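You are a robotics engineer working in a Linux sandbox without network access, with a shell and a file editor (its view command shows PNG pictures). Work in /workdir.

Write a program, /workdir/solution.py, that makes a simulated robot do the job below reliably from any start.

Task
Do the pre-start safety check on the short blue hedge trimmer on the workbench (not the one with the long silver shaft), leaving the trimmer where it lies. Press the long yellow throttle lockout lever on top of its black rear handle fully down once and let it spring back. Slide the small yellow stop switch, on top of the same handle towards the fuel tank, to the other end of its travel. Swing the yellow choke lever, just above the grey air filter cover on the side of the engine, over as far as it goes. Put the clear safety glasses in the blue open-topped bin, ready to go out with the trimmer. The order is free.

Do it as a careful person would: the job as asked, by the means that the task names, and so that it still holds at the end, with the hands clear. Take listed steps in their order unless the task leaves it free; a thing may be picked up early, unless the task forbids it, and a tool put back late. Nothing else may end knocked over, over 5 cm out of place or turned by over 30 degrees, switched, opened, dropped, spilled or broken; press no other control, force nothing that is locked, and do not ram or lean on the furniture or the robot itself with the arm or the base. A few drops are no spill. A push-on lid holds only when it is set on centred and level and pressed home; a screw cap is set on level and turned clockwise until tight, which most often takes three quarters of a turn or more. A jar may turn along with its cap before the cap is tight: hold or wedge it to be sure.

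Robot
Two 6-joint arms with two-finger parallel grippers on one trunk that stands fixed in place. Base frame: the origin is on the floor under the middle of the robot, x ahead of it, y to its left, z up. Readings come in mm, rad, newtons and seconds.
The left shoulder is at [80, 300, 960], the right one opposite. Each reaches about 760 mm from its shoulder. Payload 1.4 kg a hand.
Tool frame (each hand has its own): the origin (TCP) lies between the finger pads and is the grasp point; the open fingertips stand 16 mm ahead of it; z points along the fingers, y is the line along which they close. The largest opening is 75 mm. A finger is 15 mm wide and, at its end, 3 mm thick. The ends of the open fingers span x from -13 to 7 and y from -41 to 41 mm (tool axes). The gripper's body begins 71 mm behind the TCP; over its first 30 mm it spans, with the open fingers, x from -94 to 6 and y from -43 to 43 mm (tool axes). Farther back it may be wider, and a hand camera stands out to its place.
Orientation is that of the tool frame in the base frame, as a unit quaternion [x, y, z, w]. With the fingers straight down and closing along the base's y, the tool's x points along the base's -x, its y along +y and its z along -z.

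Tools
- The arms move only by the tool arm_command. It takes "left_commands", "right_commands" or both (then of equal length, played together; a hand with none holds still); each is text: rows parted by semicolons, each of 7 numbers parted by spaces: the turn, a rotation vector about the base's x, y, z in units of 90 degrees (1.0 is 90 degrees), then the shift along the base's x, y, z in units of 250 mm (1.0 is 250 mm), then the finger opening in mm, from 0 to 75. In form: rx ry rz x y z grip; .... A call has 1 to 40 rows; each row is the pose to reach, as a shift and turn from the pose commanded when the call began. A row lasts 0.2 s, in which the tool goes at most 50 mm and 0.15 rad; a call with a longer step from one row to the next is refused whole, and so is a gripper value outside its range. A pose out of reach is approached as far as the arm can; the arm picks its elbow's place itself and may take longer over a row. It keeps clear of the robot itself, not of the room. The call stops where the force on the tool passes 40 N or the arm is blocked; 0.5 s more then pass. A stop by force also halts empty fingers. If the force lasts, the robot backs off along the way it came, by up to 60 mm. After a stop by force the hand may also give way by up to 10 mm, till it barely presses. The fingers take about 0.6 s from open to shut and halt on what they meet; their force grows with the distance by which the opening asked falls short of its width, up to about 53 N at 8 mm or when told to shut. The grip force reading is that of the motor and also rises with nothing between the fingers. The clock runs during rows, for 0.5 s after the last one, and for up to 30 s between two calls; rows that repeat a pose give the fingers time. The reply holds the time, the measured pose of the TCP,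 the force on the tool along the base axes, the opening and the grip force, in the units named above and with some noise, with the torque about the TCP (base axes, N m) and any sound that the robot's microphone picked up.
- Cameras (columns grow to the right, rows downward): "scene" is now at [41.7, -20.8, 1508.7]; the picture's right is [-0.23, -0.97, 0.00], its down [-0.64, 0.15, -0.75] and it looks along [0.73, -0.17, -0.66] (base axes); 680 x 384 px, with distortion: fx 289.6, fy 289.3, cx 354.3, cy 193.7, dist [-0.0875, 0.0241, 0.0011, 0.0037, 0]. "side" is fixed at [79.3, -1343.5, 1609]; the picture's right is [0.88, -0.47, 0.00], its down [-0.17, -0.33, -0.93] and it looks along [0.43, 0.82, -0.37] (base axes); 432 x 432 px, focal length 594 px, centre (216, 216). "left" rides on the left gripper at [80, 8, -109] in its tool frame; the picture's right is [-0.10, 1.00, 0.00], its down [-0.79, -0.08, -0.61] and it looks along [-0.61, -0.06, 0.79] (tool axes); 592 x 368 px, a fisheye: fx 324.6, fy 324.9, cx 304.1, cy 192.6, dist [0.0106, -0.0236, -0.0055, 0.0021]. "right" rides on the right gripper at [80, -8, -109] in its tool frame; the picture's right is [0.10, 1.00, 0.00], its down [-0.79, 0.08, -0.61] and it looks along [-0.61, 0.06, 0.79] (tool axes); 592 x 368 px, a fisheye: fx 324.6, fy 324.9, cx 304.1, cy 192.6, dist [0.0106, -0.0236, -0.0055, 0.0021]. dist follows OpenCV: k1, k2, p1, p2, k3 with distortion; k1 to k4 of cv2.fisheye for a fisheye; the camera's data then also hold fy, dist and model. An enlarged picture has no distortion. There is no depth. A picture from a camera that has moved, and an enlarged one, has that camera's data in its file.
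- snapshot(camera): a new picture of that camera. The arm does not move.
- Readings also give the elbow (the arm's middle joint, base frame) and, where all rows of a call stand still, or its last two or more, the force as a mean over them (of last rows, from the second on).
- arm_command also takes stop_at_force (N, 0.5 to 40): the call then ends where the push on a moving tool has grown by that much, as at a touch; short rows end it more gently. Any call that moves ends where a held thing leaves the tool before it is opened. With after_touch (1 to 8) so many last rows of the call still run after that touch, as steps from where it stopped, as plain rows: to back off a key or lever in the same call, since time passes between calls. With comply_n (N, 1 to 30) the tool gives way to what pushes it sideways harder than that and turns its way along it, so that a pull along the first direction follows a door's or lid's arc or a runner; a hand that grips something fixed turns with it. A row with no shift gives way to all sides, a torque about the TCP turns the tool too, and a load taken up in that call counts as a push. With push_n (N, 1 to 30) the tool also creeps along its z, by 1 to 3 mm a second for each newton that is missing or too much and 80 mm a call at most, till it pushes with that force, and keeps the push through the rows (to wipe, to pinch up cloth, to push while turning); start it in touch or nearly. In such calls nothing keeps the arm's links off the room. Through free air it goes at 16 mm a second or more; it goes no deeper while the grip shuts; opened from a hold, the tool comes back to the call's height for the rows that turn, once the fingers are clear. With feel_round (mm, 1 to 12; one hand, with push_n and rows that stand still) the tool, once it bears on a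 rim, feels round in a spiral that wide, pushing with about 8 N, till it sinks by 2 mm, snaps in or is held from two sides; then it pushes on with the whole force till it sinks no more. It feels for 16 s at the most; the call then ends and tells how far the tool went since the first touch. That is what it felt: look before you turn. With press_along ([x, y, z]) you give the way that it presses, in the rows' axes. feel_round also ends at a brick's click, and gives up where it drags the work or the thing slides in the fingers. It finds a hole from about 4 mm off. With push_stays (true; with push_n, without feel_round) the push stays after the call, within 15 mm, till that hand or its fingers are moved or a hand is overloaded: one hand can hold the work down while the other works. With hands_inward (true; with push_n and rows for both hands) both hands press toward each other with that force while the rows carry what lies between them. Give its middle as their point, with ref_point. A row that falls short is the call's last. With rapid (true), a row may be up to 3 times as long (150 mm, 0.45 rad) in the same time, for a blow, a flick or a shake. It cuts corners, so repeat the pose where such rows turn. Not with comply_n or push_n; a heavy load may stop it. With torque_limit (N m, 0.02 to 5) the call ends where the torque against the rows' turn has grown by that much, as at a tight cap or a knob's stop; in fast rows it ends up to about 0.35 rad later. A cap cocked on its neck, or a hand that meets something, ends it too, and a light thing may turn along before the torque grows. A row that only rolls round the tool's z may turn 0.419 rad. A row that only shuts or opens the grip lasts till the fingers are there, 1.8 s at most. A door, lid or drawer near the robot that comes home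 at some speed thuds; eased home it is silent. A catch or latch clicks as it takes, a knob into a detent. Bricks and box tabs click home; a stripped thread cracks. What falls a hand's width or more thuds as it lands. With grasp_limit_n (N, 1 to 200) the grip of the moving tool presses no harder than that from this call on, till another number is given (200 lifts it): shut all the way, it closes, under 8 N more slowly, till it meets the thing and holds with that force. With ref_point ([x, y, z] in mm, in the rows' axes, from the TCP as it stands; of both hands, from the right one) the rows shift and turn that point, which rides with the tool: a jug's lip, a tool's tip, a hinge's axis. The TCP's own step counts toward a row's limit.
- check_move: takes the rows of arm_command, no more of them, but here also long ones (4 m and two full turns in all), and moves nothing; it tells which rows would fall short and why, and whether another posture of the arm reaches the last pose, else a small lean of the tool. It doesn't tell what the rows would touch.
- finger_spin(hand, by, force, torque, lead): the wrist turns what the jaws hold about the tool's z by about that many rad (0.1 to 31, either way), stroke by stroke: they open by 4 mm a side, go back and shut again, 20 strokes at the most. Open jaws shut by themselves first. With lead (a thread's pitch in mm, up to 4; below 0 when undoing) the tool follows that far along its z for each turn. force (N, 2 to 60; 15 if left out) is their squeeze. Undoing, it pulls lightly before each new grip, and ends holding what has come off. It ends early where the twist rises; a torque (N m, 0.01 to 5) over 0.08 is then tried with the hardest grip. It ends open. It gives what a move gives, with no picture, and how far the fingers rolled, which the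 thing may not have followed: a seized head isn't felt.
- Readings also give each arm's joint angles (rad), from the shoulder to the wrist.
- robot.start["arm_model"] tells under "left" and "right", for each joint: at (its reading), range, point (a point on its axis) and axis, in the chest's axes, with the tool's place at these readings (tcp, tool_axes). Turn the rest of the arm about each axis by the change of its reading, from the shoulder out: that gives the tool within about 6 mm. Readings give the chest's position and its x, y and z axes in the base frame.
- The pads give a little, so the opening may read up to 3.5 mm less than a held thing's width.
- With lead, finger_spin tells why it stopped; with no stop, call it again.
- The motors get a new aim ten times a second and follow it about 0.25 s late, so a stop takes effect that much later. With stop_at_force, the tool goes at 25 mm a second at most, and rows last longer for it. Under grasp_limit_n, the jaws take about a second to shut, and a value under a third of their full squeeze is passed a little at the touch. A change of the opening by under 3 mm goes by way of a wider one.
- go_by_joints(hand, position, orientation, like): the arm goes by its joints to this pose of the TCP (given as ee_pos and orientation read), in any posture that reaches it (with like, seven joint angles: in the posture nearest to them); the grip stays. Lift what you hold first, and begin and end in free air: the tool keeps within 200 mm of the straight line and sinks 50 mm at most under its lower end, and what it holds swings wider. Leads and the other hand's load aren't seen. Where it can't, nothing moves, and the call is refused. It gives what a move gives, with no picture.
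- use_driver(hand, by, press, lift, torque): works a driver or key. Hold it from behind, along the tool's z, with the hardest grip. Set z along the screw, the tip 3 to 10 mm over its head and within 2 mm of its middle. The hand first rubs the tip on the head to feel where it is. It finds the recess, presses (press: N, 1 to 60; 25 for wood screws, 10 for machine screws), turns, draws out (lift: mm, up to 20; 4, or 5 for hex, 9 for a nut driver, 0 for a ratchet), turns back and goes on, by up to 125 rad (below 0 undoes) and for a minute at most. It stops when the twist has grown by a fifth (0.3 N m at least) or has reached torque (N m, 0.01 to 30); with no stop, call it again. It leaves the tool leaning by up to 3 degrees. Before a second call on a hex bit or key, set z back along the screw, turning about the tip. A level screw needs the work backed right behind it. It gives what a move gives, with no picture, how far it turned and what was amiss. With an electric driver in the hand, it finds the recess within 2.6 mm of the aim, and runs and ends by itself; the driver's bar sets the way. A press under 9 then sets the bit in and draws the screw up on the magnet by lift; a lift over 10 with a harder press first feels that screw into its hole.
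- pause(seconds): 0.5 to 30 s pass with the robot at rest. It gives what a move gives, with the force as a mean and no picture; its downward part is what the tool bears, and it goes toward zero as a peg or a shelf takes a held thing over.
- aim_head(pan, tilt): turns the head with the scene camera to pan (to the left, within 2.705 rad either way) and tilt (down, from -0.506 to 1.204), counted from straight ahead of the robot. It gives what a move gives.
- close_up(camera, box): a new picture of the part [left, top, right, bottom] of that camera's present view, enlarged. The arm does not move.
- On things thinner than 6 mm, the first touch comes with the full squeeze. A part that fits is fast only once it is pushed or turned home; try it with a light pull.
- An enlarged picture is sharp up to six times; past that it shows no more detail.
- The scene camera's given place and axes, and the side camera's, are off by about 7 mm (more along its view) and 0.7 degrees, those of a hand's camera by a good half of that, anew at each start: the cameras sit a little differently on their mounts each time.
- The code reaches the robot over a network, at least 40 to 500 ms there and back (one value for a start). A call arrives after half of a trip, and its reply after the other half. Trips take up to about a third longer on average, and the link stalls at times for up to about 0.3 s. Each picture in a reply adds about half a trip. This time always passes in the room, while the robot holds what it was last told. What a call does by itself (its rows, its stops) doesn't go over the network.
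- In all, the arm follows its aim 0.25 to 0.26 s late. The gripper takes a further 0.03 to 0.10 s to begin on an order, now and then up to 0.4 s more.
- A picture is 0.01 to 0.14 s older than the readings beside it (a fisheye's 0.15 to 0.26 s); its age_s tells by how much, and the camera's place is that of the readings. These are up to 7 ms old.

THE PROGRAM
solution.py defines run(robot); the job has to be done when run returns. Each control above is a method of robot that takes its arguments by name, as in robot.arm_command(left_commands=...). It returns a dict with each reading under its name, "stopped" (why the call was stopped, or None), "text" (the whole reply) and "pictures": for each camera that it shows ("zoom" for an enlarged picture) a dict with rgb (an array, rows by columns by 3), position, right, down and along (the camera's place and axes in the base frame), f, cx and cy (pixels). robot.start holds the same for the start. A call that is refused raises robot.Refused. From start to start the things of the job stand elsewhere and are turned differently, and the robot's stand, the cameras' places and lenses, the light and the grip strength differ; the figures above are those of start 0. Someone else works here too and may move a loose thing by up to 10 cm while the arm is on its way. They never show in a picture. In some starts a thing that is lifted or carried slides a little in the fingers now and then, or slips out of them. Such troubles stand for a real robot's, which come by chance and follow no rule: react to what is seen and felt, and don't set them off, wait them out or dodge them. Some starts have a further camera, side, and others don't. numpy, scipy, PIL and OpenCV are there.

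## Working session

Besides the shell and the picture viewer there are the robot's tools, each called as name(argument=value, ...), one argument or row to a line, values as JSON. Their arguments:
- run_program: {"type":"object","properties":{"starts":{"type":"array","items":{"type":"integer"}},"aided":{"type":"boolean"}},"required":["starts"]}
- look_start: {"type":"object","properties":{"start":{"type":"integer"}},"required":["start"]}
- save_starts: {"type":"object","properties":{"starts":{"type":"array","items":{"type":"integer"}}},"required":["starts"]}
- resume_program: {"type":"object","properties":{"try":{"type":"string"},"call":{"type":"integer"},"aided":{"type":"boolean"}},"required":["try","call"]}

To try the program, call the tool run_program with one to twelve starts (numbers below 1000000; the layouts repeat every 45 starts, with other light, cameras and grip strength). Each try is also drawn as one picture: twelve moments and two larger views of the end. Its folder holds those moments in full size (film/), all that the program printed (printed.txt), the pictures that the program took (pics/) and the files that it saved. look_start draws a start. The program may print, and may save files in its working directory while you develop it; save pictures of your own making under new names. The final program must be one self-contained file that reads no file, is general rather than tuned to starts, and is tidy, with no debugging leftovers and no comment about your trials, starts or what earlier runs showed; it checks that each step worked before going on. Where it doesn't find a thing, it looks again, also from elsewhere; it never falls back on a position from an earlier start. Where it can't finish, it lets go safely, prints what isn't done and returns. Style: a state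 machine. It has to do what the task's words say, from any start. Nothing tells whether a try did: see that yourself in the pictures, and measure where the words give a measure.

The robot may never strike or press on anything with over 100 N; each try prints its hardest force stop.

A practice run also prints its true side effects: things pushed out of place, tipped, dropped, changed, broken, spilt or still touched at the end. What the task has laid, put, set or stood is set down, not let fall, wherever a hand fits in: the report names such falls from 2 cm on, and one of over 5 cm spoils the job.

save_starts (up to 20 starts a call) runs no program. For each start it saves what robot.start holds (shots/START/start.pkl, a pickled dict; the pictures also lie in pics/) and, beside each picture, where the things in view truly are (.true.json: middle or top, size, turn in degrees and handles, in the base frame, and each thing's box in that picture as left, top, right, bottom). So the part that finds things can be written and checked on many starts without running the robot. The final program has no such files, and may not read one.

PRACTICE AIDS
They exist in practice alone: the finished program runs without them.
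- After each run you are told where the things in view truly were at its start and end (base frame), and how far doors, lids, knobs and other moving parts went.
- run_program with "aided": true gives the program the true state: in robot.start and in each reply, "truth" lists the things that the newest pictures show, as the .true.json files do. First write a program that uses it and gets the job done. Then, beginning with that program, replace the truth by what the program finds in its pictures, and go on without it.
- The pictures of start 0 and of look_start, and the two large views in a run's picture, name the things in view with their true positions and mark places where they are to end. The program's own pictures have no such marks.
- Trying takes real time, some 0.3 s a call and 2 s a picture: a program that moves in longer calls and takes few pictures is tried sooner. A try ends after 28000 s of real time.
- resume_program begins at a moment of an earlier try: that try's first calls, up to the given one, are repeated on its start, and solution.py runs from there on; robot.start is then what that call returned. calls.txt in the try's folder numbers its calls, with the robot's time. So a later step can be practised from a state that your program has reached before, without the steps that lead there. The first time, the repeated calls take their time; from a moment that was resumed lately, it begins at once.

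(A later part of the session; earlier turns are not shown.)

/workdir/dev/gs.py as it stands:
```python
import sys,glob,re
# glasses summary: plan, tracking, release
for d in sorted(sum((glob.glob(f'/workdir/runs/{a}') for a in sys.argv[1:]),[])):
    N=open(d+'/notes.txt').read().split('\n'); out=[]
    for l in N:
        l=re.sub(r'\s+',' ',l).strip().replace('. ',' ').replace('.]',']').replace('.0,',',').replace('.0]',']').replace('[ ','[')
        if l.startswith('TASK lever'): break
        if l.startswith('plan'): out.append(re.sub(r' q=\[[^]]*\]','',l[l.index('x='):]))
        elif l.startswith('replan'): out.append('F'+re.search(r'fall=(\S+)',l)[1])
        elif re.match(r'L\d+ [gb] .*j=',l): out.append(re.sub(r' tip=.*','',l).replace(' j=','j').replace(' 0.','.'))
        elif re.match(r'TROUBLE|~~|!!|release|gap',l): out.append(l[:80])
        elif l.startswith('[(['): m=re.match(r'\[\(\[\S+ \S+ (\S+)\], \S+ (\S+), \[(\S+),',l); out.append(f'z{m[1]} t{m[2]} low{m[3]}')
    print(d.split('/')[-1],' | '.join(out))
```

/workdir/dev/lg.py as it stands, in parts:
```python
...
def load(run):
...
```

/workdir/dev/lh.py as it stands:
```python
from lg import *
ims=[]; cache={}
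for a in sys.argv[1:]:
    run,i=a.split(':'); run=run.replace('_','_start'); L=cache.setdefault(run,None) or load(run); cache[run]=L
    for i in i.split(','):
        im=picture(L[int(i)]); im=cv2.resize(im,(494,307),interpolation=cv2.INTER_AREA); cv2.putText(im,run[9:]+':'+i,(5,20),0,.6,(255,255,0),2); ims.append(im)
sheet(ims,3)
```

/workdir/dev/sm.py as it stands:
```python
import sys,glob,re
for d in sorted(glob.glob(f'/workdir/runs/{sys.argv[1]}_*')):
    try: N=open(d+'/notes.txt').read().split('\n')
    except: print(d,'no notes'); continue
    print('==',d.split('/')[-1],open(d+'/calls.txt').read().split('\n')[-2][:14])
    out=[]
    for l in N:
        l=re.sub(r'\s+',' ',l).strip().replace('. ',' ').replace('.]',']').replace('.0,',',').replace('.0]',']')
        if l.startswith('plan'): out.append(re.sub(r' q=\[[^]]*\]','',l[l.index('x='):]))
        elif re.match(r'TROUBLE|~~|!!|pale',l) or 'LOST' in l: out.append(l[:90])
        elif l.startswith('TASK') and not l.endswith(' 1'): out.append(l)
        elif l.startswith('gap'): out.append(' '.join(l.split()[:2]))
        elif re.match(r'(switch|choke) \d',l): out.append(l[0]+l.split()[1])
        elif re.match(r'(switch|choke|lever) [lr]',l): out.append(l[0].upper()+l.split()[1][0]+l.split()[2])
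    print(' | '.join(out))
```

run_program(
  starts=[46,48,49,51,53,54,55,56],
  aided=true,
)

```text
start 46: the program ran to its end; ended at 146 s after 111 calls; force stops 0; side effects: none; picture: runs/030_start46/film.png
truly, at the start (base frame, mm): short hedge trimmer throttle lockout lever middle [690.0, 280.0, 1046.0], turned to -0.0 degrees (shut 0.0, open 9.0); short hedge trimmer choke lever middle [628.0, 9.0, 1065.0], turned to 0.0 degrees (shut 0.0, open 45.0); safety glasses middle [547.0, -215.0, 941.0], turned -177.0 degrees; parts bin middle [610.0, -404.0, 982.0], turned 38.0 degrees; safety glasses right temple middle [544.0, -239.0, 947.0], turned to -0.0 degrees (shut 0.0, open 88.0); safety glasses left temple middle [553.0, -246.0, 947.0], turned to -0.0 degrees (shut 0.0, open 88.0); short hedge trimmer throttle trigger middle [690.0, 242.0, 1012.0], turned to -0.0 degrees (shut 0.0, open 22.0); short hedge trimmer primer bulb middle [632.0, 68.0, 995.0], slid to -0.0 (shut 0.0, open 6.0); short hedge trimmer filter cover knob middle [586.0, 15.0, 1023.0], turned to 0.0 degrees (shut 0.0, open 90.0); short hedge trimmer air filter cover middle [601.0, 15.0, 1024.0], turned to 0.0 degrees (shut 0.0, open 100.0); short hedge trimmer fuel cap middle [690.0, 140.0, 1062.0], turned -90.0 degrees; short hedge trimmer starter handle middle [645.0, 105.0, 1123.0], slid to -0.0 (shut 0.0, open 450.0); short hedge trimmer middle [692.0, 96.0, 1024.0], turned -90.0 degrees
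truly, at the end (base frame, mm): short hedge trimmer throttle lockout lever middle [690.0, 280.0, 1046.0], turned to -0.0 degrees (shut 0.0, open 9.0); short hedge trimmer stop switch middle [690.0, 210.0, 1067.0], slid to 11.0 (shut 0.0, open 11.0); short hedge trimmer choke lever middle [620.0, 16.0, 1065.0], turned to 45.0 degrees (shut 0.0, open 45.0); safety glasses middle [616.0, -401.0, 945.0], turned 174.0 degrees; parts bin middle [610.0, -404.0, 982.0], turned 38.0 degrees
truly, parts that move: short hedge trimmer throttle lockout lever turns from 0 (shut) to 9 (open) degrees: -0 at the start, -0 to 9 on the way, -0 at the end; short hedge trimmer choke lever turns from 0 (shut) to 45 (open) degrees: 0 at the start, 0 to 45 on the way, 45 at the end; safety glasses right temple turns from 0 (shut) to 88 (open) degrees: -0 at the start, -0 to -0 on the way, -0 at the end; safety glasses left temple turns from 0 (shut) to 88 (open) degrees: -0 at the start, -0 to -0 on the way, 0 at the end; short hedge trimmer throttle trigger turns from 0 (shut) to 22 (open) degrees: -0 at the start, -0 to -0 on the way, -0 at the end; short hedge trimmer primer bulb slides from 0 (shut) to 6 (open) mm: -0 at the start, -0 to -0 on the way, -0 at the end; short hedge trimmer filter cover knob turns from 0 (shut) to 90 (open) degrees: 0 at the start, 0 to 0 on the way, 0 at the end; short hedge trimmer air filter cover turns from 0 (shut) to 100 (open) degrees: 0 at the start, 0 to 0 on the way, 0 at the end
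The whole job is done.

start 48: the program ran to its end; ended at 169 s after 106 calls; force stops 0; side effects: none; picture: runs/030_start48/film.png
truly, at the start (base frame, mm): short hedge trimmer throttle lockout lever middle [590.0, 341.0, 1046.0], turned to -0.0 degrees (shut 0.0, open 9.0); short hedge trimmer stop switch middle [590.0, 282.0, 1065.0], slid to -0.0 (shut 0.0, open 11.0); short hedge trimmer choke lever middle [528.0, 70.0, 1065.0], turned to 0.0 degrees (shut 0.0, open 45.0); safety glasses middle [431.0, -153.0, 941.0], turned 175.0 degrees; parts bin middle [494.0, -311.0, 982.0], turned -108.0 degrees; short hedge trimmer throttle trigger middle [590.0, 303.0, 1012.0], turned to -0.0 degrees (shut 0.0, open 22.0); short hedge trimmer primer bulb middle [532.0, 129.0, 995.0], slid to -0.0 (shut 0.0, open 6.0); short hedge trimmer filter cover knob middle [486.0, 76.0, 1023.0], turned to 0.0 degrees (shut 0.0, open 90.0); short hedge trimmer starter handle middle [545.0, 166.0, 1123.0], slid to -0.0 (shut 0.0, open 450.0); short hedge trimmer air filter cover middle [501.0, 76.0, 1024.0], turned to 0.0 degrees (shut 0.0, open 100.0); short hedge trimmer fuel cap middle [590.0, 201.0, 1062.0], turned -90.0 degrees; safety glasses left temple middle [433.0, -184.0, 947.0], turned to -0.0 degrees (shut 0.0, open 88.0); safety glasses right temple middle [425.0, -177.0, 947.0], turned to -0.0 degrees (shut 0.0, open 88.0); short hedge trimmer middle [592.0, 157.0, 1024.0], turned -90.0 degrees; short hedge trimmer spark plug boot middle [555.0, 1.0, 1036.0], turned to -0.0 degrees (shut 0.0, open 38.0)
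truly, at the end (base frame, mm): short hedge trimmer throttle lockout lever middle [590.0, 341.0, 1046.0], turned to -0.0 degrees (shut 0.0, open 9.0); short hedge trimmer stop switch middle [590.0, 271.0, 1067.0], slid to 11.0 (shut 0.0, open 11.0); short hedge trimmer choke lever middle [520.0, 77.0, 1065.0], turned to 45.0 degrees (shut 0.0, open 45.0); safety glasses middle [470.0, -304.0, 945.0], turned 172.0 degrees; parts bin middle [494.0, -311.0, 982.0], turned -108.0 degrees; safety glasses right temple middle [462.0, -327.0, 951.0], turned to -0.0 degrees (shut 0.0, open 88.0); safety glasses left temple middle [470.0, -335.0, 951.0], turned to -0.0 degrees (shut 0.0, open 88.0)
truly, parts that move: short hedge trimmer throttle lockout lever turns from 0 (shut) to 9 (open) degrees: -0 at the start, -0 to 9 on the way, -0 at the end; short hedge trimmer stop switch slides from 0 (shut) to 11 (open) mm: -0 at the start, -0 to 11 on the way, 11 at the end; short hedge trimmer choke lever turns from 0 (shut) to 45 (open) degrees: 0 at the start, 0 to 45 on the way, 45 at the end; short hedge trimmer throttle trigger turns from 0 (shut) to 22 (open) degrees: -0 at the start, -0 to -0 on the way, -0 at the end; short hedge trimmer primer bulb slides from 0 (shut) to 6 (open) mm: -0 at the start, -0 to -0 on the way, -0 at the end; short hedge trimmer filter cover knob turns from 0 (shut) to 90 (open) degrees: 0 at the start, 0 to 0 on the way, 0 at the end; short hedge trimmer starter handle slides from 0 (shut) to 450 (open) mm: -0 at the start, -0 to -0 on the way, -0 at the end; short hedge trimmer air filter cover turns from 0 (shut) to 100 (open) degrees: 0 at the start, 0 to 0 on the way, 0 at the end
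The whole job is done.

start 49: the program ran to its end; ended at 152 s after 100 calls; force stops 0; side effects: none; picture: runs/030_start49/film.png
truly, at the start (base frame, mm): short hedge trimmer throttle lockout lever middle [690.0, 350.0, 1046.0], turned to -0.0 degrees (shut 0.0, open 9.0); short hedge trimmer stop switch middle [690.0, 291.0, 1065.0], slid to -0.0 (shut 0.0, open 11.0); short hedge trimmer choke lever middle [628.0, 79.0, 1065.0], turned to 0.0 degrees (shut 0.0, open 45.0); safety glasses middle [528.0, -68.0, 941.0], turned -103.0 degrees; parts bin middle [614.0, -343.0, 982.0], turned 124.0 degrees; short hedge trimmer primer bulb middle [632.0, 138.0, 995.0], slid to -0.0 (shut 0.0, open 6.0); short hedge trimmer filter cover knob middle [586.0, 85.0, 1023.0], turned to 0.0 degrees (shut 0.0, open 90.0); short hedge trimmer throttle trigger middle [690.0, 312.0, 1012.0], turned to -0.0 degrees (shut 0.0, open 22.0); short hedge trimmer air filter cover middle [601.0, 85.0, 1024.0], turned to 0.0 degrees (shut 0.0, open 100.0); safety glasses right temple middle [550.0, -78.0, 947.0], turned to -0.0 degrees (shut 0.0, open 88.0); safety glasses left temple middle [559.0, -71.0, 947.0], turned to -0.0 degrees (shut 0.0, open 88.0); short hedge trimmer fuel cap middle [690.0, 210.0, 1062.0], turned -90.0 degrees; short hedge trimmer starter handle middle [645.0, 175.0, 1123.0], slid to -0.0 (shut 0.0, open 450.0); short hedge trimmer middle [692.0, 166.0, 1024.0], turned -90.0 degrees; short hedge trimmer spark plug boot middle [655.0, 10.0, 1036.0], turned to -0.0 degrees (shut 0.0, open 38.0)
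truly, at the end (base frame, mm): short hedge trimmer throttle lockout lever middle [690.0, 350.0, 1046.0], turned to -0.0 degrees (shut 0.0, open 9.0); short hedge trimmer stop switch middle [690.0, 280.0, 1067.0], slid to 11.0 (shut 0.0, open 11.0); short hedge trimmer choke lever middle [620.0, 86.0, 1065.0], turned to 45.0 degrees (shut 0.0, open 45.0); safety glasses middle [602.0, -361.0, 945.0], turned -142.0 degrees; parts bin middle [614.0, -343.0, 982.0], turned 124.0 degrees
truly, parts that move: short hedge trimmer throttle lockout lever turns from 0 (shut) to 9 (open) degrees: -0 at the start, -0 to 9 on the way, -0 at the end; short hedge trimmer stop switch slides from 0 (shut) to 11 (open) mm: -0 at the start, -0 to 11 on the way, 11 at the end; short hedge trimmer choke lever turns from 0 (shut) to 45 (open) degrees: 0 at the start, 0 to 45 on the way, 45 at the end; short hedge trimmer primer bulb slides from 0 (shut) to 6 (open) mm: -0 at the start, -0 to -0 on the way, -0 at the end; short hedge trimmer filter cover knob turns from 0 (shut) to 90 (open) degrees: 0 at the start, 0 to 0 on the way, 0 at the end; short hedge trimmer throttle trigger turns from 0 (shut) to 22 (open) degrees: -0 at the start, -0 to -0 on the way, -0 at the end; short hedge trimmer air filter cover turns from 0 (shut) to 100 (open) degrees: 0 at the start, 0 to 0 on the way, 0 at the end; safety glasses right temple turns from 0 (shut) to 88 (open) degrees: -0 at the start, -0 to 0.1 on the way, -0 at the end
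The whole job is done.

start 51: the program ran to its end; ended at 176 s after 101 calls; force stops 0; side effects: none; picture: runs/030_start51/film.png
truly, at the start (base frame, mm): short hedge trimmer throttle lockout lever middle [690.0, 327.0, 1046.0], turned to -0.0 degrees (shut 0.0, open 9.0); short hedge trimmer stop switch middle [690.0, 268.0, 1065.0], slid to -0.0 (shut 0.0, open 11.0); short hedge trimmer choke lever middle [628.0, 56.0, 1065.0], turned to 0.0 degrees (shut 0.0, open 45.0); safety glasses middle [515.0, -66.0, 941.0], turned -65.0 degrees; parts bin middle [646.0, -426.0, 982.0], turned 63.0 degrees; safety glasses right temple middle [539.0, -60.0, 947.0], turned to -0.0 degrees (shut 0.0, open 88.0); safety glasses left temple middle [541.0, -49.0, 947.0], turned to -0.0 degrees (shut 0.0, open 88.0); short hedge trimmer throttle trigger middle [690.0, 289.0, 1012.0], turned to -0.0 degrees (shut 0.0, open 22.0); short hedge trimmer primer bulb middle [632.0, 115.0, 995.0], slid to -0.0 (shut 0.0, open 6.0); short hedge trimmer filter cover knob middle [586.0, 62.0, 1023.0], turned to 0.0 degrees (shut 0.0, open 90.0); short hedge trimmer air filter cover middle [601.0, 62.0, 1024.0], turned to 0.0 degrees (shut 0.0, open 100.0); short hedge trimmer fuel cap middle [690.0, 187.0, 1062.0], turned -90.0 degrees; short hedge trimmer starter handle middle [645.0, 152.0, 1123.0], slid to -0.0 (shut 0.0, open 450.0); short hedge trimmer middle [692.0, 143.0, 1024.0], turned -90.0 degrees; short hedge trimmer spark plug boot middle [655.0, -13.0, 1036.0], turned to -0.0 degrees (shut 0.0, open 38.0)
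truly, at the end (base frame, mm): short hedge trimmer throttle lockout lever middle [690.0, 327.0, 1046.0], turned to -0.0 degrees (shut 0.0, open 9.0); short hedge trimmer stop switch middle [690.0, 257.0, 1067.0], slid to 11.0 (shut 0.0, open 11.0); short hedge trimmer choke lever middle [620.0, 63.0, 1065.0], turned to 45.0 degrees (shut 0.0, open 45.0); safety glasses middle [629.0, -422.0, 945.0], turned 8.0 degrees; parts bin middle [646.0, -426.0, 982.0], turned 63.0 degrees
truly, parts that move: short hedge trimmer throttle lockout lever turns from 0 (shut) to 9 (open) degrees: -0 at the start, -0 to 8.9 on the way, -0 at the end; short hedge trimmer stop switch slides from 0 (shut) to 11 (open) mm: -0 at the start, -0 to 11 on the way, 11 at the end; short hedge trimmer choke lever turns from 0 (shut) to 45 (open) degrees: 0 at the start, 0 to 45 on the way, 45 at the end; safety glasses right temple turns from 0 (shut) to 88 (open) degrees: -0 at the start, -0 to 0.4 on the way, -0 at the end; safety glasses left temple turns from 0 (shut) to 88 (open) degrees: -0 at the start, -0 to 0.2 on the way, 0 at the end; short hedge trimmer throttle trigger turns from 0 (shut) to 22 (open) degrees: -0 at the start, -0 to -0 on the way, -0 at the end; short hedge trimmer primer bulb slides from 0 (shut) to 6 (open) mm: -0 at the start, -0 to -0 on the way, -0 at the end; short hedge trimmer filter cover knob turns from 0 (shut) to 90 (open) degrees: 0 at the start, 0 to 0 on the way, 0 at the end
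The whole job is done.

start 53: the program ran to its end; ended at 160 s after 115 calls; force stops 0; side effects: none; picture: runs/030_start53/film.png
truly, at the start (base frame, mm): short hedge trimmer throttle lockout lever middle [590.0, 305.0, 1046.0], turned to -0.0 degrees (shut 0.0, open 9.0); short hedge trimmer stop switch middle [590.0, 246.0, 1065.0], slid to -0.0 (shut 0.0, open 11.0); short hedge trimmer choke lever middle [528.0, 34.0, 1065.0], turned to 0.0 degrees (shut 0.0, open 45.0); safety glasses middle [412.0, -128.0, 941.0], turned 61.0 degrees; parts bin middle [621.0, -302.0, 982.0], turned 151.0 degrees; safety glasses left temple middle [383.0, -117.0, 947.0], turned to -0.0 degrees (shut 0.0, open 88.0); safety glasses right temple middle [393.0, -112.0, 947.0], turned to 0.0 degrees (shut 0.0, open 88.0); short hedge trimmer throttle trigger middle [590.0, 267.0, 1012.0], turned to -0.0 degrees (shut 0.0, open 22.0); short hedge trimmer primer bulb middle [532.0, 93.0, 995.0], slid to -0.0 (shut 0.0, open 6.0); short hedge trimmer filter cover knob middle [486.0, 40.0, 1023.0], turned to 0.0 degrees (shut 0.0, open 90.0); short hedge trimmer air filter cover middle [501.0, 40.0, 1024.0], turned to 0.0 degrees (shut 0.0, open 100.0); short hedge trimmer fuel cap middle [590.0, 165.0, 1062.0], turned -90.0 degrees; short hedge trimmer starter handle middle [545.0, 130.0, 1123.0], slid to -0.0 (shut 0.0, open 450.0); short hedge trimmer spark plug boot middle [555.0, -35.0, 1036.0], turned to -0.0 degrees (shut 0.0, open 38.0); short hedge trimmer middle [592.0, 121.0, 1024.0], turned -90.0 degrees
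truly, at the end (base frame, mm): short hedge trimmer throttle lockout lever middle [590.0, 305.0, 1046.0], turned to -0.0 degrees (shut 0.0, open 9.0); short hedge trimmer stop switch middle [590.0, 235.0, 1067.0], slid to 11.0 (shut 0.0, open 11.0); short hedge trimmer choke lever middle [520.0, 41.0, 1065.0], turned to 45.0 degrees (shut 0.0, open 45.0); safety glasses middle [648.0, -271.0, 945.0], turned 6.0 degrees; parts bin middle [621.0, -302.0, 982.0], turned 151.0 degrees
truly, parts that move: short hedge trimmer throttle lockout lever turns from 0 (shut) to 9 (open) degrees: -0 at the start, -0 to 9 on the way, -0 at the end; short hedge trimmer stop switch slides from 0 (shut) to 11 (open) mm: -0 at the start, -0 to 11 on the way, 11 at the end; short hedge trimmer choke lever turns from 0 (shut) to 45 (open) degrees: 0 at the start, 0 to 45 on the way, 45 at the end; safety glasses left temple turns from 0 (shut) to 88 (open) degrees: -0 at the start, -0 to 0.3 on the way, 0.2 at the end; safety glasses right temple turns from 0 (shut) to 88 (open) degrees: 0 at the start, 0 to 0.3 on the way, 0 at the end; short hedge trimmer throttle trigger turns from 0 (shut) to 22 (open) degrees: -0 at the start, -0 to -0 on the way, -0 at the end; short hedge trimmer primer bulb slides from 0 (shut) to 6 (open) mm: -0 at the start, -0 to -0 on the way, -0 at the end; short hedge trimmer filter cover knob turns from 0 (shut) to 90 (open) degrees: 0 at the start, 0 to 0 on the way, 0 at the end
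Trouble: the glasses could not be recognised from the hand.
The whole job is done.

start 54: the program ran to its end; ended at 175 s after 121 calls; force stops 0; side effects: none; picture: runs/030_start54/film.png
truly, at the start (base frame, mm): short hedge trimmer throttle lockout lever middle [690.0, 265.0, 1046.0], turned to -0.0 degrees (shut 0.0, open 9.0); short hedge trimmer stop switch middle [690.0, 206.0, 1065.0], slid to -0.0 (shut 0.0, open 11.0); short hedge trimmer choke lever middle [628.0, -6.0, 1065.0], turned to 0.0 degrees (shut 0.0, open 45.0); safety glasses middle [498.0, -90.0, 941.0], turned 74.0 degrees; parts bin middle [673.0, -403.0, 982.0], turned -71.0 degrees; safety glasses left temple middle [467.0, -86.0, 947.0], turned to -0.0 degrees (shut 0.0, open 88.0); safety glasses right temple middle [476.0, -79.0, 947.0], turned to 0.0 degrees (shut 0.0, open 88.0); short hedge trimmer throttle trigger middle [690.0, 227.0, 1012.0], turned to -0.0 degrees (shut 0.0, open 22.0); short hedge trimmer primer bulb middle [632.0, 53.0, 995.0], slid to -0.0 (shut 0.0, open 6.0); short hedge trimmer spark plug boot middle [655.0, -75.0, 1036.0], turned to -0.0 degrees (shut 0.0, open 38.0); short hedge trimmer filter cover knob middle [586.0, 0.0, 1023.0], turned to 0.0 degrees (shut 0.0, open 90.0); short hedge trimmer fuel cap middle [690.0, 125.0, 1062.0], turned -90.0 degrees; short hedge trimmer air filter cover middle [601.0, 0.0, 1024.0], turned to 0.0 degrees (shut 0.0, open 100.0); short hedge trimmer starter handle middle [645.0, 90.0, 1123.0], slid to -0.0 (shut 0.0, open 450.0); short hedge trimmer middle [692.0, 81.0, 1024.0], turned -90.0 degrees
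truly, at the end (base frame, mm): short hedge trimmer throttle lockout lever middle [690.0, 265.0, 1046.0], turned to -0.0 degrees (shut 0.0, open 9.0); short hedge trimmer stop switch middle [690.0, 195.0, 1067.0], slid to 11.0 (shut 0.0, open 11.0); short hedge trimmer choke lever middle [620.0, 1.0, 1065.0], turned to 45.0 degrees (shut 0.0, open 45.0); safety glasses middle [626.0, -415.0, 945.0], turned -15.0 degrees; parts bin middle [673.0, -403.0, 982.0], turned -71.0 degrees
truly, parts that move: short hedge trimmer throttle lockout lever turns from 0 (shut) to 9 (open) degrees: -0 at the start, -0 to 9 on the way, -0 at the end; short hedge trimmer stop switch slides from 0 (shut) to 11 (open) mm: -0 at the start, -0 to 11 on the way, 11 at the end; short hedge trimmer choke lever turns from 0 (shut) to 45 (open) degrees: 0 at the start, 0 to 45 on the way, 45 at the end; safety glasses left temple turns from 0 (shut) to 88 (open) degrees: -0 at the start, -0 to 0.2 on the way, -0 at the end; safety glasses right temple turns from 0 (shut) to 88 (open) degrees: 0 at the start, 0 to 0.8 on the way, -0 at the end; short hedge trimmer throttle trigger turns from 0 (shut) to 22 (open) degrees: -0 at the start, -0 to -0 on the way, -0 at the end; short hedge trimmer primer bulb slides from 0 (shut) to 6 (open) mm: -0 at the start, -0 to -0 on the way, -0 at the end; short hedge trimmer spark plug boot turns from 0 (shut) to 38 (open) degrees: -0 at the start, -0 to -0 on the way, -0 at the end
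The whole job is done.

start 55: the program ran to its end; ended at 173 s after 106 calls; force stops 0; side effects: none; picture: runs/030_start55/film.png
truly, at the start (base frame, mm): short hedge trimmer throttle lockout lever middle [690.0, 285.0, 1046.0], turned to -0.0 degrees (shut 0.0, open 9.0); short hedge trimmer stop switch middle [690.0, 226.0, 1065.0], slid to -0.0 (shut 0.0, open 11.0); short hedge trimmer choke lever middle [628.0, 14.0, 1065.0], turned to 0.0 degrees (shut 0.0, open 45.0); safety glasses middle [567.0, -247.0, 941.0], turned -171.0 degrees; parts bin middle [699.0, -420.0, 982.0], turned -110.0 degrees; safety glasses right temple middle [567.0, -271.0, 947.0], turned to -0.0 degrees (shut 0.0, open 88.0); safety glasses left temple middle [576.0, -277.0, 947.0], turned to -0.0 degrees (shut 0.0, open 88.0); short hedge trimmer throttle trigger middle [690.0, 247.0, 1012.0], turned to -0.0 degrees (shut 0.0, open 22.0); short hedge trimmer primer bulb middle [632.0, 73.0, 995.0], slid to -0.0 (shut 0.0, open 6.0); short hedge trimmer filter cover knob middle [586.0, 20.0, 1023.0], turned to 0.0 degrees (shut 0.0, open 90.0); short hedge trimmer air filter cover middle [601.0, 20.0, 1024.0], turned to 0.0 degrees (shut 0.0, open 100.0); short hedge trimmer fuel cap middle [690.0, 145.0, 1062.0], turned -90.0 degrees; short hedge trimmer spark plug boot middle [655.0, -55.0, 1036.0], turned to -0.0 degrees (shut 0.0, open 38.0); short hedge trimmer starter handle middle [645.0, 110.0, 1123.0], slid to -0.0 (shut 0.0, open 450.0); short hedge trimmer middle [692.0, 101.0, 1024.0], turned -90.0 degrees
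truly, at the end (base frame, mm): short hedge trimmer throttle lockout lever middle [690.0, 285.0, 1046.0], turned to -0.0 degrees (shut 0.0, open 9.0); short hedge trimmer stop switch middle [690.0, 215.0, 1067.0], slid to 11.0 (shut 0.0, open 11.0); short hedge trimmer choke lever middle [620.0, 21.0, 1065.0], turned to 45.0 degrees (shut 0.0, open 45.0); safety glasses middle [678.0, -412.0, 945.0], turned 167.0 degrees; parts bin middle [699.0, -420.0, 982.0], turned -110.0 degrees
truly, parts that move: short hedge trimmer throttle lockout lever turns from 0 (shut) to 9 (open) degrees: -0 at the start, -0 to 9 on the way, -0 at the end; short hedge trimmer stop switch slides from 0 (shut) to 11 (open) mm: -0 at the start, -0 to 11 on the way, 11 at the end; short hedge trimmer choke lever turns from 0 (shut) to 45 (open) degrees: 0 at the start, 0 to 45 on the way, 45 at the end; safety glasses right temple turns from 0 (shut) to 88 (open) degrees: -0 at the start, -0 to -0 on the way, -0 at the end; safety glasses left temple turns from 0 (shut) to 88 (open) degrees: -0 at the start, -0 to -0 on the way, -0 at the end; short hedge trimmer throttle trigger turns from 0 (shut) to 22 (open) degrees: -0 at the start, -0 to -0 on the way, -0 at the end; short hedge trimmer primer bulb slides from 0 (shut) to 6 (open) mm: -0 at the start, -0 to -0 on the way, -0 at the end; short hedge trimmer filter cover knob turns from 0 (shut) to 90 (open) degrees: 0 at the start, 0 to 0 on the way, 0 at the end
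The whole job is done.

start 56: the program ran to its end; ended at 147 s after 108 calls; force stops 0; side effects: none; picture: runs/030_start56/film.png
truly, at the start (base frame, mm): short hedge trimmer throttle lockout lever middle [590.0, 262.0, 1046.0], turned to -0.0 degrees (shut 0.0, open 9.0); short hedge trimmer stop switch middle [590.0, 203.0, 1065.0], slid to -0.0 (shut 0.0, open 11.0); short hedge trimmer choke lever middle [528.0, -9.0, 1065.0], turned to 0.0 degrees (shut 0.0, open 45.0); safety glasses middle [460.0, -188.0, 941.0], turned -90.0 degrees; parts bin middle [519.0, -402.0, 982.0], turned -92.0 degrees; safety glasses right temple middle [483.0, -192.0, 947.0], turned to -0.0 degrees (shut 0.0, open 88.0); safety glasses left temple middle [490.0, -184.0, 947.0], turned to -0.0 degrees (shut 0.0, open 88.0); short hedge trimmer throttle trigger middle [590.0, 224.0, 1012.0], turned to -0.0 degrees (shut 0.0, open 22.0); short hedge trimmer filter cover knob middle [486.0, -3.0, 1023.0], turned to 0.0 degrees (shut 0.0, open 90.0); short hedge trimmer spark plug boot middle [555.0, -78.0, 1036.0], turned to -0.0 degrees (shut 0.0, open 38.0); short hedge trimmer air filter cover middle [501.0, -3.0, 1024.0], turned to 0.0 degrees (shut 0.0, open 100.0); short hedge trimmer primer bulb middle [532.0, 50.0, 995.0], slid to -0.0 (shut 0.0, open 6.0); short hedge trimmer fuel cap middle [590.0, 122.0, 1062.0], turned -90.0 degrees; short hedge trimmer starter handle middle [545.0, 87.0, 1123.0], slid to -0.0 (shut 0.0, open 450.0); short hedge trimmer middle [592.0, 78.0, 1024.0], turned -90.0 degrees
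truly, at the end (base frame, mm): short hedge trimmer throttle lockout lever middle [590.0, 262.0, 1046.0], turned to -0.0 degrees (shut 0.0, open 9.0); short hedge trimmer stop switch middle [590.0, 192.0, 1067.0], slid to 11.0 (shut 0.0, open 11.0); short hedge trimmer choke lever middle [520.0, -2.0, 1065.0], turned to 45.0 degrees (shut 0.0, open 45.0); safety glasses middle [486.0, -396.0, 945.0], turned -18.0 degrees; parts bin middle [519.0, -402.0, 982.0], turned -92.0 degrees; safety glasses left temple middle [491.0, -365.0, 951.0], turned to -0.0 degrees (shut 0.0, open 88.0); safety glasses right temple middle [497.0, -374.0, 951.0], turned to -0.0 degrees (shut 0.0, open 88.0)
truly, parts that move: short hedge trimmer throttle lockout lever turns from 0 (shut) to 9 (open) degrees: -0 at the start, -0 to 9 on the way, -0 at the end; short hedge trimmer stop switch slides from 0 (shut) to 11 (open) mm: -0 at the start, -0 to 11 on the way, 11 at the end; short hedge trimmer choke lever turns from 0 (shut) to 45 (open) degrees: 0 at the start, 0 to 45 on the way, 45 at the end; safety glasses right temple turns from 0 (shut) to 88 (open) degrees: -0 at the start, -0 to 0.1 on the way, -0 at the end; safety glasses left temple turns from 0 (shut) to 88 (open) degrees: -0 at the start, -0 to 0.1 on the way, -0 at the end; short hedge trimmer throttle trigger turns from 0 (shut) to 22 (open) degrees: -0 at the start, -0 to -0 on the way, -0 at the end; short hedge trimmer filter cover knob turns from 0 (shut) to 90 (open) degrees: 0 at the start, 0 to 0 on the way, 0 at the end; short hedge trimmer spark plug boot turns from 0 (shut) to 38 (open) degrees: -0 at the start, -0 to -0 on the way, -0 at the end
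The whole job is done.
```

```bash
cd /workdir/dev; python3 sm.py 030; grep -h "lever area" ../runs/030_*/notes.txt | awk '{printf "%s ",$3}'; echo; python3 gs.py '030_*' | cut -c1-600
```

```text
== 030_start46 111 145.9 s cl
s0.00 | c0.02 | x=38 dip=42 fwd=-12 lean=0 -> fall=11 low=1 tilt=18 roll=3 clear=8 | gap 4.7 | L14 b 0.00 LOST j=0/0 tip=[ -7 31 183] gap=4 | gap 0.0 | pale 1752 0.71 | Ll0 | gap 34.9 | Sl0 | gap 18.0 | s1.02 | Cl0 | s1.00 | c0.97
== 030_start48 106 168.8 s cl
s0.02 | c0.00 | x=-0 dip=48 fwd=6 lean=0 -> fall=-1 low=2 tilt=8 roll=8 clear=17 | gap 3.7 | L16 b 0.30 LOST j=4/0 tip=[-19 -26 30] gap=4 | gap 0.2 | pale 2455 1.0 | Ll0 | gap 35.0 | Sl0 | gap 18.7 | s0.95 | Cl0 | s1.05 | c0.97
== 030_start49 100 151.8 s cl
s0.02 | c0.00 | x=20 dip=66 fwd=-12 lean=10 -> fall=6 low=2 tilt=9 roll=-7 clear=4 | gap 4.1 | gap 0.0 | pale 1892 0.71 | Ll0 | gap 34.8 | Sl0 | gap 18.1 | s1.07 | Cl0 | s0.95 | c1.00
== 030_start51 101 175.9 s cl
s0.10 | c0.02 | x=36 dip=72 fwd=28 lean=20 -> fall=24 low=1 tilt=38 roll=-15 clear=4 | gap 3.2 | L14 b 0.33 LOST j=0/1 tip=[ -6 -11 65] gap=3 | gap 0.2 | pale 6255 0.86 | Ll0 | gap 35.8 | Sl0 | gap 18.1 | s1.07 | Cl0 | s1.05 | c0.97
== 030_start53 115 160.0 s cl
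s0.00 | c0.00 | x=-29 dip=48 fwd=-10 lean=0 -> fall=8 low=1 tilt=17 roll=-15 clear=3 | L5 g 0.29 LOST j=7/4 tip=[-42 -11 36] gap=22 | TROUBLE the glasses could not be recognised from the hand | s0.00 | c0.00 | TASK glasses 2 | x=31 dip=36 fwd=22 lean=0 -> fall=0 low=2 tilt=13 roll=-12 clear=9 | gap 5.1 | L20 g 0.42 LOST j=1/2 tip=[ 34 -13 22] gap=5 | L21 g held 0.40 LOST j=28/9 tip=[ 7 -17 23] gap=5 | L22 b 0.43 LOST j=2/1 tip=[-47 -53 67] gap=5 | L23 b 0.37 LOST j=1/1 tip=[-51 -57 29] gap=5 | gap 0.0 | pale 5286 0.8 | Ll0 | gap 35.6 | Sl0 | gap 18.6 | s1.05 | Cl0 | s1.00 | c1.02
== 030_start54 121 174.4 s cl
s0.00 | c0.02 | x=19 dip=42 fwd=18 lean=0 -> fall=0 low=2 tilt=9 roll=-9 clear=15 | gap 4.8 | L18 g 0.49 LOST j=3/2 tip=[ 28 -14 23] gap=5 | L19 g held 0.40 LOST j=15/11 tip=[ 12 -14 17] gap=5 | L25 b 0.40 LOST j=4/2 tip=[ 34 -22 31] gap=5 | gap 0.1 | pale 1951 1.0 | Ll0 | gap 35.3 | Sl0 | gap 18.1 | s1.00 | Cl0 | s1.00 | c1.00
== 030_start55 106 172.6 s cl
s0.02 | c0.10 | x=-0 dip=48 fwd=6 lean=0 -> fall=0 low=1 tilt=7 roll=7 clear=15 | gap 3.7 | gap 0.1 | pale 1468 1.0 | Ll0 | gap 35.3 | Sl0 | gap 18.2 | s1.05 | Cl0 | s1.00 | c1.02
== 030_start56 108 147.0 s cl
s0.05 | c0.00 | x=36 dip=78 fwd=27 lean=10 -> fall=-0 low=1 tilt=11 roll=-11 clear=11 | gap 3.8 | L17 b 0.33 LOST j=2/0 tip=[15 3 31] gap=3 | gap 0.0 | pale 2074 1.0 | Ll0 | gap 35.4 | Sl0 | gap 18.3 | s1.05 | Cl0 | s1.07 | c0.97
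0 224 0 154 0 226 0 220 0 197 1 217 0 215 0 236 
030_start46 x=38 dip=42 fwd=-12 lean=0 -> fall=11 low=1 tilt=18 roll=3 clear=8 | L4 g.82j29/6 | L5 g.86j4/1 | L6 g.86j5/3 | L7 g.80j4/0 | L8 g.80j5/1 | L9 g.86j3/4 | gap 4.7 | L10 g.85j1/4 | L11 b.61j16/8 | L12 g.68j2/1 | F11 | L13 g.79j1/2 | L14 b.00 LOSTj0/0 | L15 g.83j2/1 | L16 b.85j18/1 | F11 | L17 b.93j9/2 | F11 | release [0.5 1.4 -4.5] 4.4 [-4 0.4 -0.3] | L18 b.60j2/2 | z957 t18 low916 | gap 0.0 | L19 b.78j69/10 | z945 t0 low924
030_start48 x=-0 dip=48 fwd=6 lean=0 -> fall=-1 low=2 tilt=8 roll=8 clear=17 | L4 g.90j10/2 | L5 g.81j2/2 | L6 g.63j1/1 | gap 3.7 | L7 g.65j2/3 | L8 b.67j14/3 | L9 g.58j4/2 | F-0 | L10 g.60j1/0 | L11 b.77j7/1 | F-0 | L12 g.62j2/1 | L13 b.90j5/0 | F-0 | L14 g.69j4/2 | L15 b.47j3/2 | F-0 | release [-1.9 0.3 -6 ] 3.7 [-2 -1 1] | L16 b.30 LOSTj4/0 | z948 t4 low924 | gap 0.2 | L17 b.73j6/1 | z945 t0 low924
030_start49 x=20 dip=66 fwd=-12 lean=10 -> fall=6 low=2 tilt=9 roll=-7 clear=4 | L4 g.88j21/7 | L5 g.86j3/1 | L6 g.69j5/2 | gap 4.1 | L7 g.64j2/3 | L8 b.70j19/4 | L9 g.67j2/2 | F1 | L10 g.74j2/1 | L11 b.77j9/1 | F2 | L12 g.84j0/1 | L13 b.90j6/0 | F1 | L14 b.83j4/2 | F3 | release [-1.6 -0 -3.5] 4.2 [-6.7 2 -1.5] | L15 b.50j2/2 | z948 t6 low922 | gap 0.0 | L16 b.80j21/5 | z945 t0 low924
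030_start51 x=36 dip=72 fwd=28 lean=20 -> fall=24 low=1 tilt=38 roll=-15 clear=4 | L4 g.97j12/1 | L5 g.90j3/0 | L6 g.78j2/1 | gap 3.2 | L7 g.90j1/5 | L8 b.63j21/2 | L9 g.95j2/2 | F23 | L10 g.86j1/1 | L11 b.53j8/1 | F21 | L12 b.87j4/1 | F21 | L13 b.67j2/1 | F20 | release [0.9 0.4 -10.5] 3.4 [8 -2.6 6.5] | L14 b.33 LOSTj0/1 | z970 t32 low913 | gap 0.2 | L15 b.65j8/1 | z945 t0 low924
030_start53 x=-29 dip=48 fwd=-10 lean=0 -> fall=8 low=1 tilt=17 roll=-15 clear=3 | L4 g.81j11/6 | L5 g.29 LOSTj7/4 | TROUBLE the glasses could not be recognised from the hand | x=31 dip=36 fwd=22 lean=0 -> fall=0 low=2 tilt=13 roll=-12 clear=9 | L10 g.84j11/4 | L11 g.63j3/0 | L12 g.86j2/1 | gap 5.1 | L13 g.84j4/3 | L14 b.59j16/5 | L15 g.58j6/4 | F1 | L16 g.71j2/2 | L17 b.87j11/1 | F0 | L18 g.72j2/2 | L19 b.73j3/1 | F-0 | L20 g.42 LOSTj1/2 | L21 g held.40 LOSTj28/9 | L22 b.43 LOSTj2/1 | release [-2.8 -0.8 -9.7] 5.0 [-12.8 0.2 -2 ] | L23 b.37 LOSTj1/1 | z950 t6 low923 | gap 0.0 | L24 b.64j10/2 |
030_start54 x=19 dip=42 fwd=18 lean=0 -> fall=0 low=2 tilt=9 roll=-9 clear=15 | L4 g.80j36/5 | L5 g.78j8/1 | L6 g.76j3/0 | L7 g.77j2/1 | L8 g.84j2/0 | L9 g.65j5/2 | L10 g.58j3/2 | L11 g.62j2/2 | L12 g.59j2/3 | L13 g.63j2/1 | L14 g.58j0/1 | gap 4.8 | L15 g.55j3/2 | L16 b.84j42/4 | L17 g.57j4/6 | F0 | L18 g.49 LOSTj3/2 | L19 g held.40 LOSTj15/11 | L20 b.83j9/2 | F-0 | L21 g.66j2/1 | L22 b.73j6/1 | F-0 | L23 g.60j5/1 | L24 b.60j7/2 | F-0 | release [-1.8 0.5 -7.4] 4.8 [-2.1 0.9 1 ] | L25 b.40 LOSTj4/2 | z950 t7 low924 | gap 0.1 | L26 b.76j32/6 | z945 t0 low924
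030_start55 x=-0 dip=48 fwd=6 lean=0 -> fall=0 low=1 tilt=7 roll=7 clear=15 | L4 g.92j8/3 | L5 g.84j3/1 | L6 g.73j1/1 | gap 3.7 | L7 g.64j1/3 | L8 b.83j12/3 | L9 g.65j1/1 | F0 | L10 g.67j1/1 | L11 b.83j7/3 | F-0 | L12 g.67j1/0 | L13 b.90j5/0 | F0 | L14 b.60j2/1 | F0 | release [-2.1 0 -12.5] 3.7 [-5.9 0.5 0.1] | L15 b.47j6/1 | z954 t9 low924 | gap 0.1 | L16 b.88j6/3 | z945 t0 low924
030_start56 x=36 dip=78 fwd=27 lean=10 -> fall=-0 low=1 tilt=11 roll=-11 clear=11 | L4 g.96j2/3 | L5 g.97j2/0 | L6 g.78j3/1 | L7 g.82j2/0 | gap 3.8 | L8 g.98j1/2 | L9 b.85j8/3 | L10 g.93j6/7 | F-0 | L11 g.95j2/3 | L12 b.70j6/1 | F0 | L13 g.95j1/1 | L14 b.77j5/1 | F0 | L15 g.85j0/1 | L16 b.73j1/0 | F-0 | release [-2 0.5 -6.7] 3.0 [-6.4 1.4 -0.8] | L17 b.33 LOSTj2/0 | z949 t6 low924 | gap 0.0 | L18 b.69j35/9 | z945 t0 low924
```

```bash
cd /workdir/dev; python3 lh.py 030_53:4,5,10 030_54:4,5,12; python3 - <<'E'
from lg import *
for r,ii in (('030_start53',(3,4,5,8,9,10)),('030_start54',(3,4,5,6))):
    L=load(r)
    for i in ii:
        t=L[i]['tr'].get('safety glasses'); print(r,i,t and (t['centre'],t['yaw']),L[i]['P'].p.round(),round(L[i]['P'].yaw))
E
```

```text
(614, 1482, 3)
030_start53 3 ([412.0, -128.0, 941.0], 61.0) [ 411. -133.  924.] 60
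030_start53 4 ([429.0, -173.0, 941.0], 49.0) [ 417. -130.  910.] 65
030_start53 5 ([432.0, -182.0, 941.0], 44.0) [ 417. -131.  917.] 68
030_start53 8 ([432.0, -182.0, 941.0], 44.0) [ 433. -188.  923.] 44
030_start53 9 ([432.0, -182.0, 941.0], 44.0) [ 433. -188.  923.] 44
030_start53 10 ([432.0, -182.0, 941.0], 44.0) [ 440. -181.  915.] 47
030_start54 3 ([498.0, -90.0, 941.0], 74.0) [526. -96. 924.] 74
030_start54 4 ([498.0, -90.0, 941.0], 74.0) [507. -73. 919.] 78
030_start54 5 ([498.0, -89.0, 941.0], 74.0) [505. -72. 926.] 78
030_start54 6 ([498.0, -89.0, 941.0], 74.0) [506. -75. 927.] 78
```

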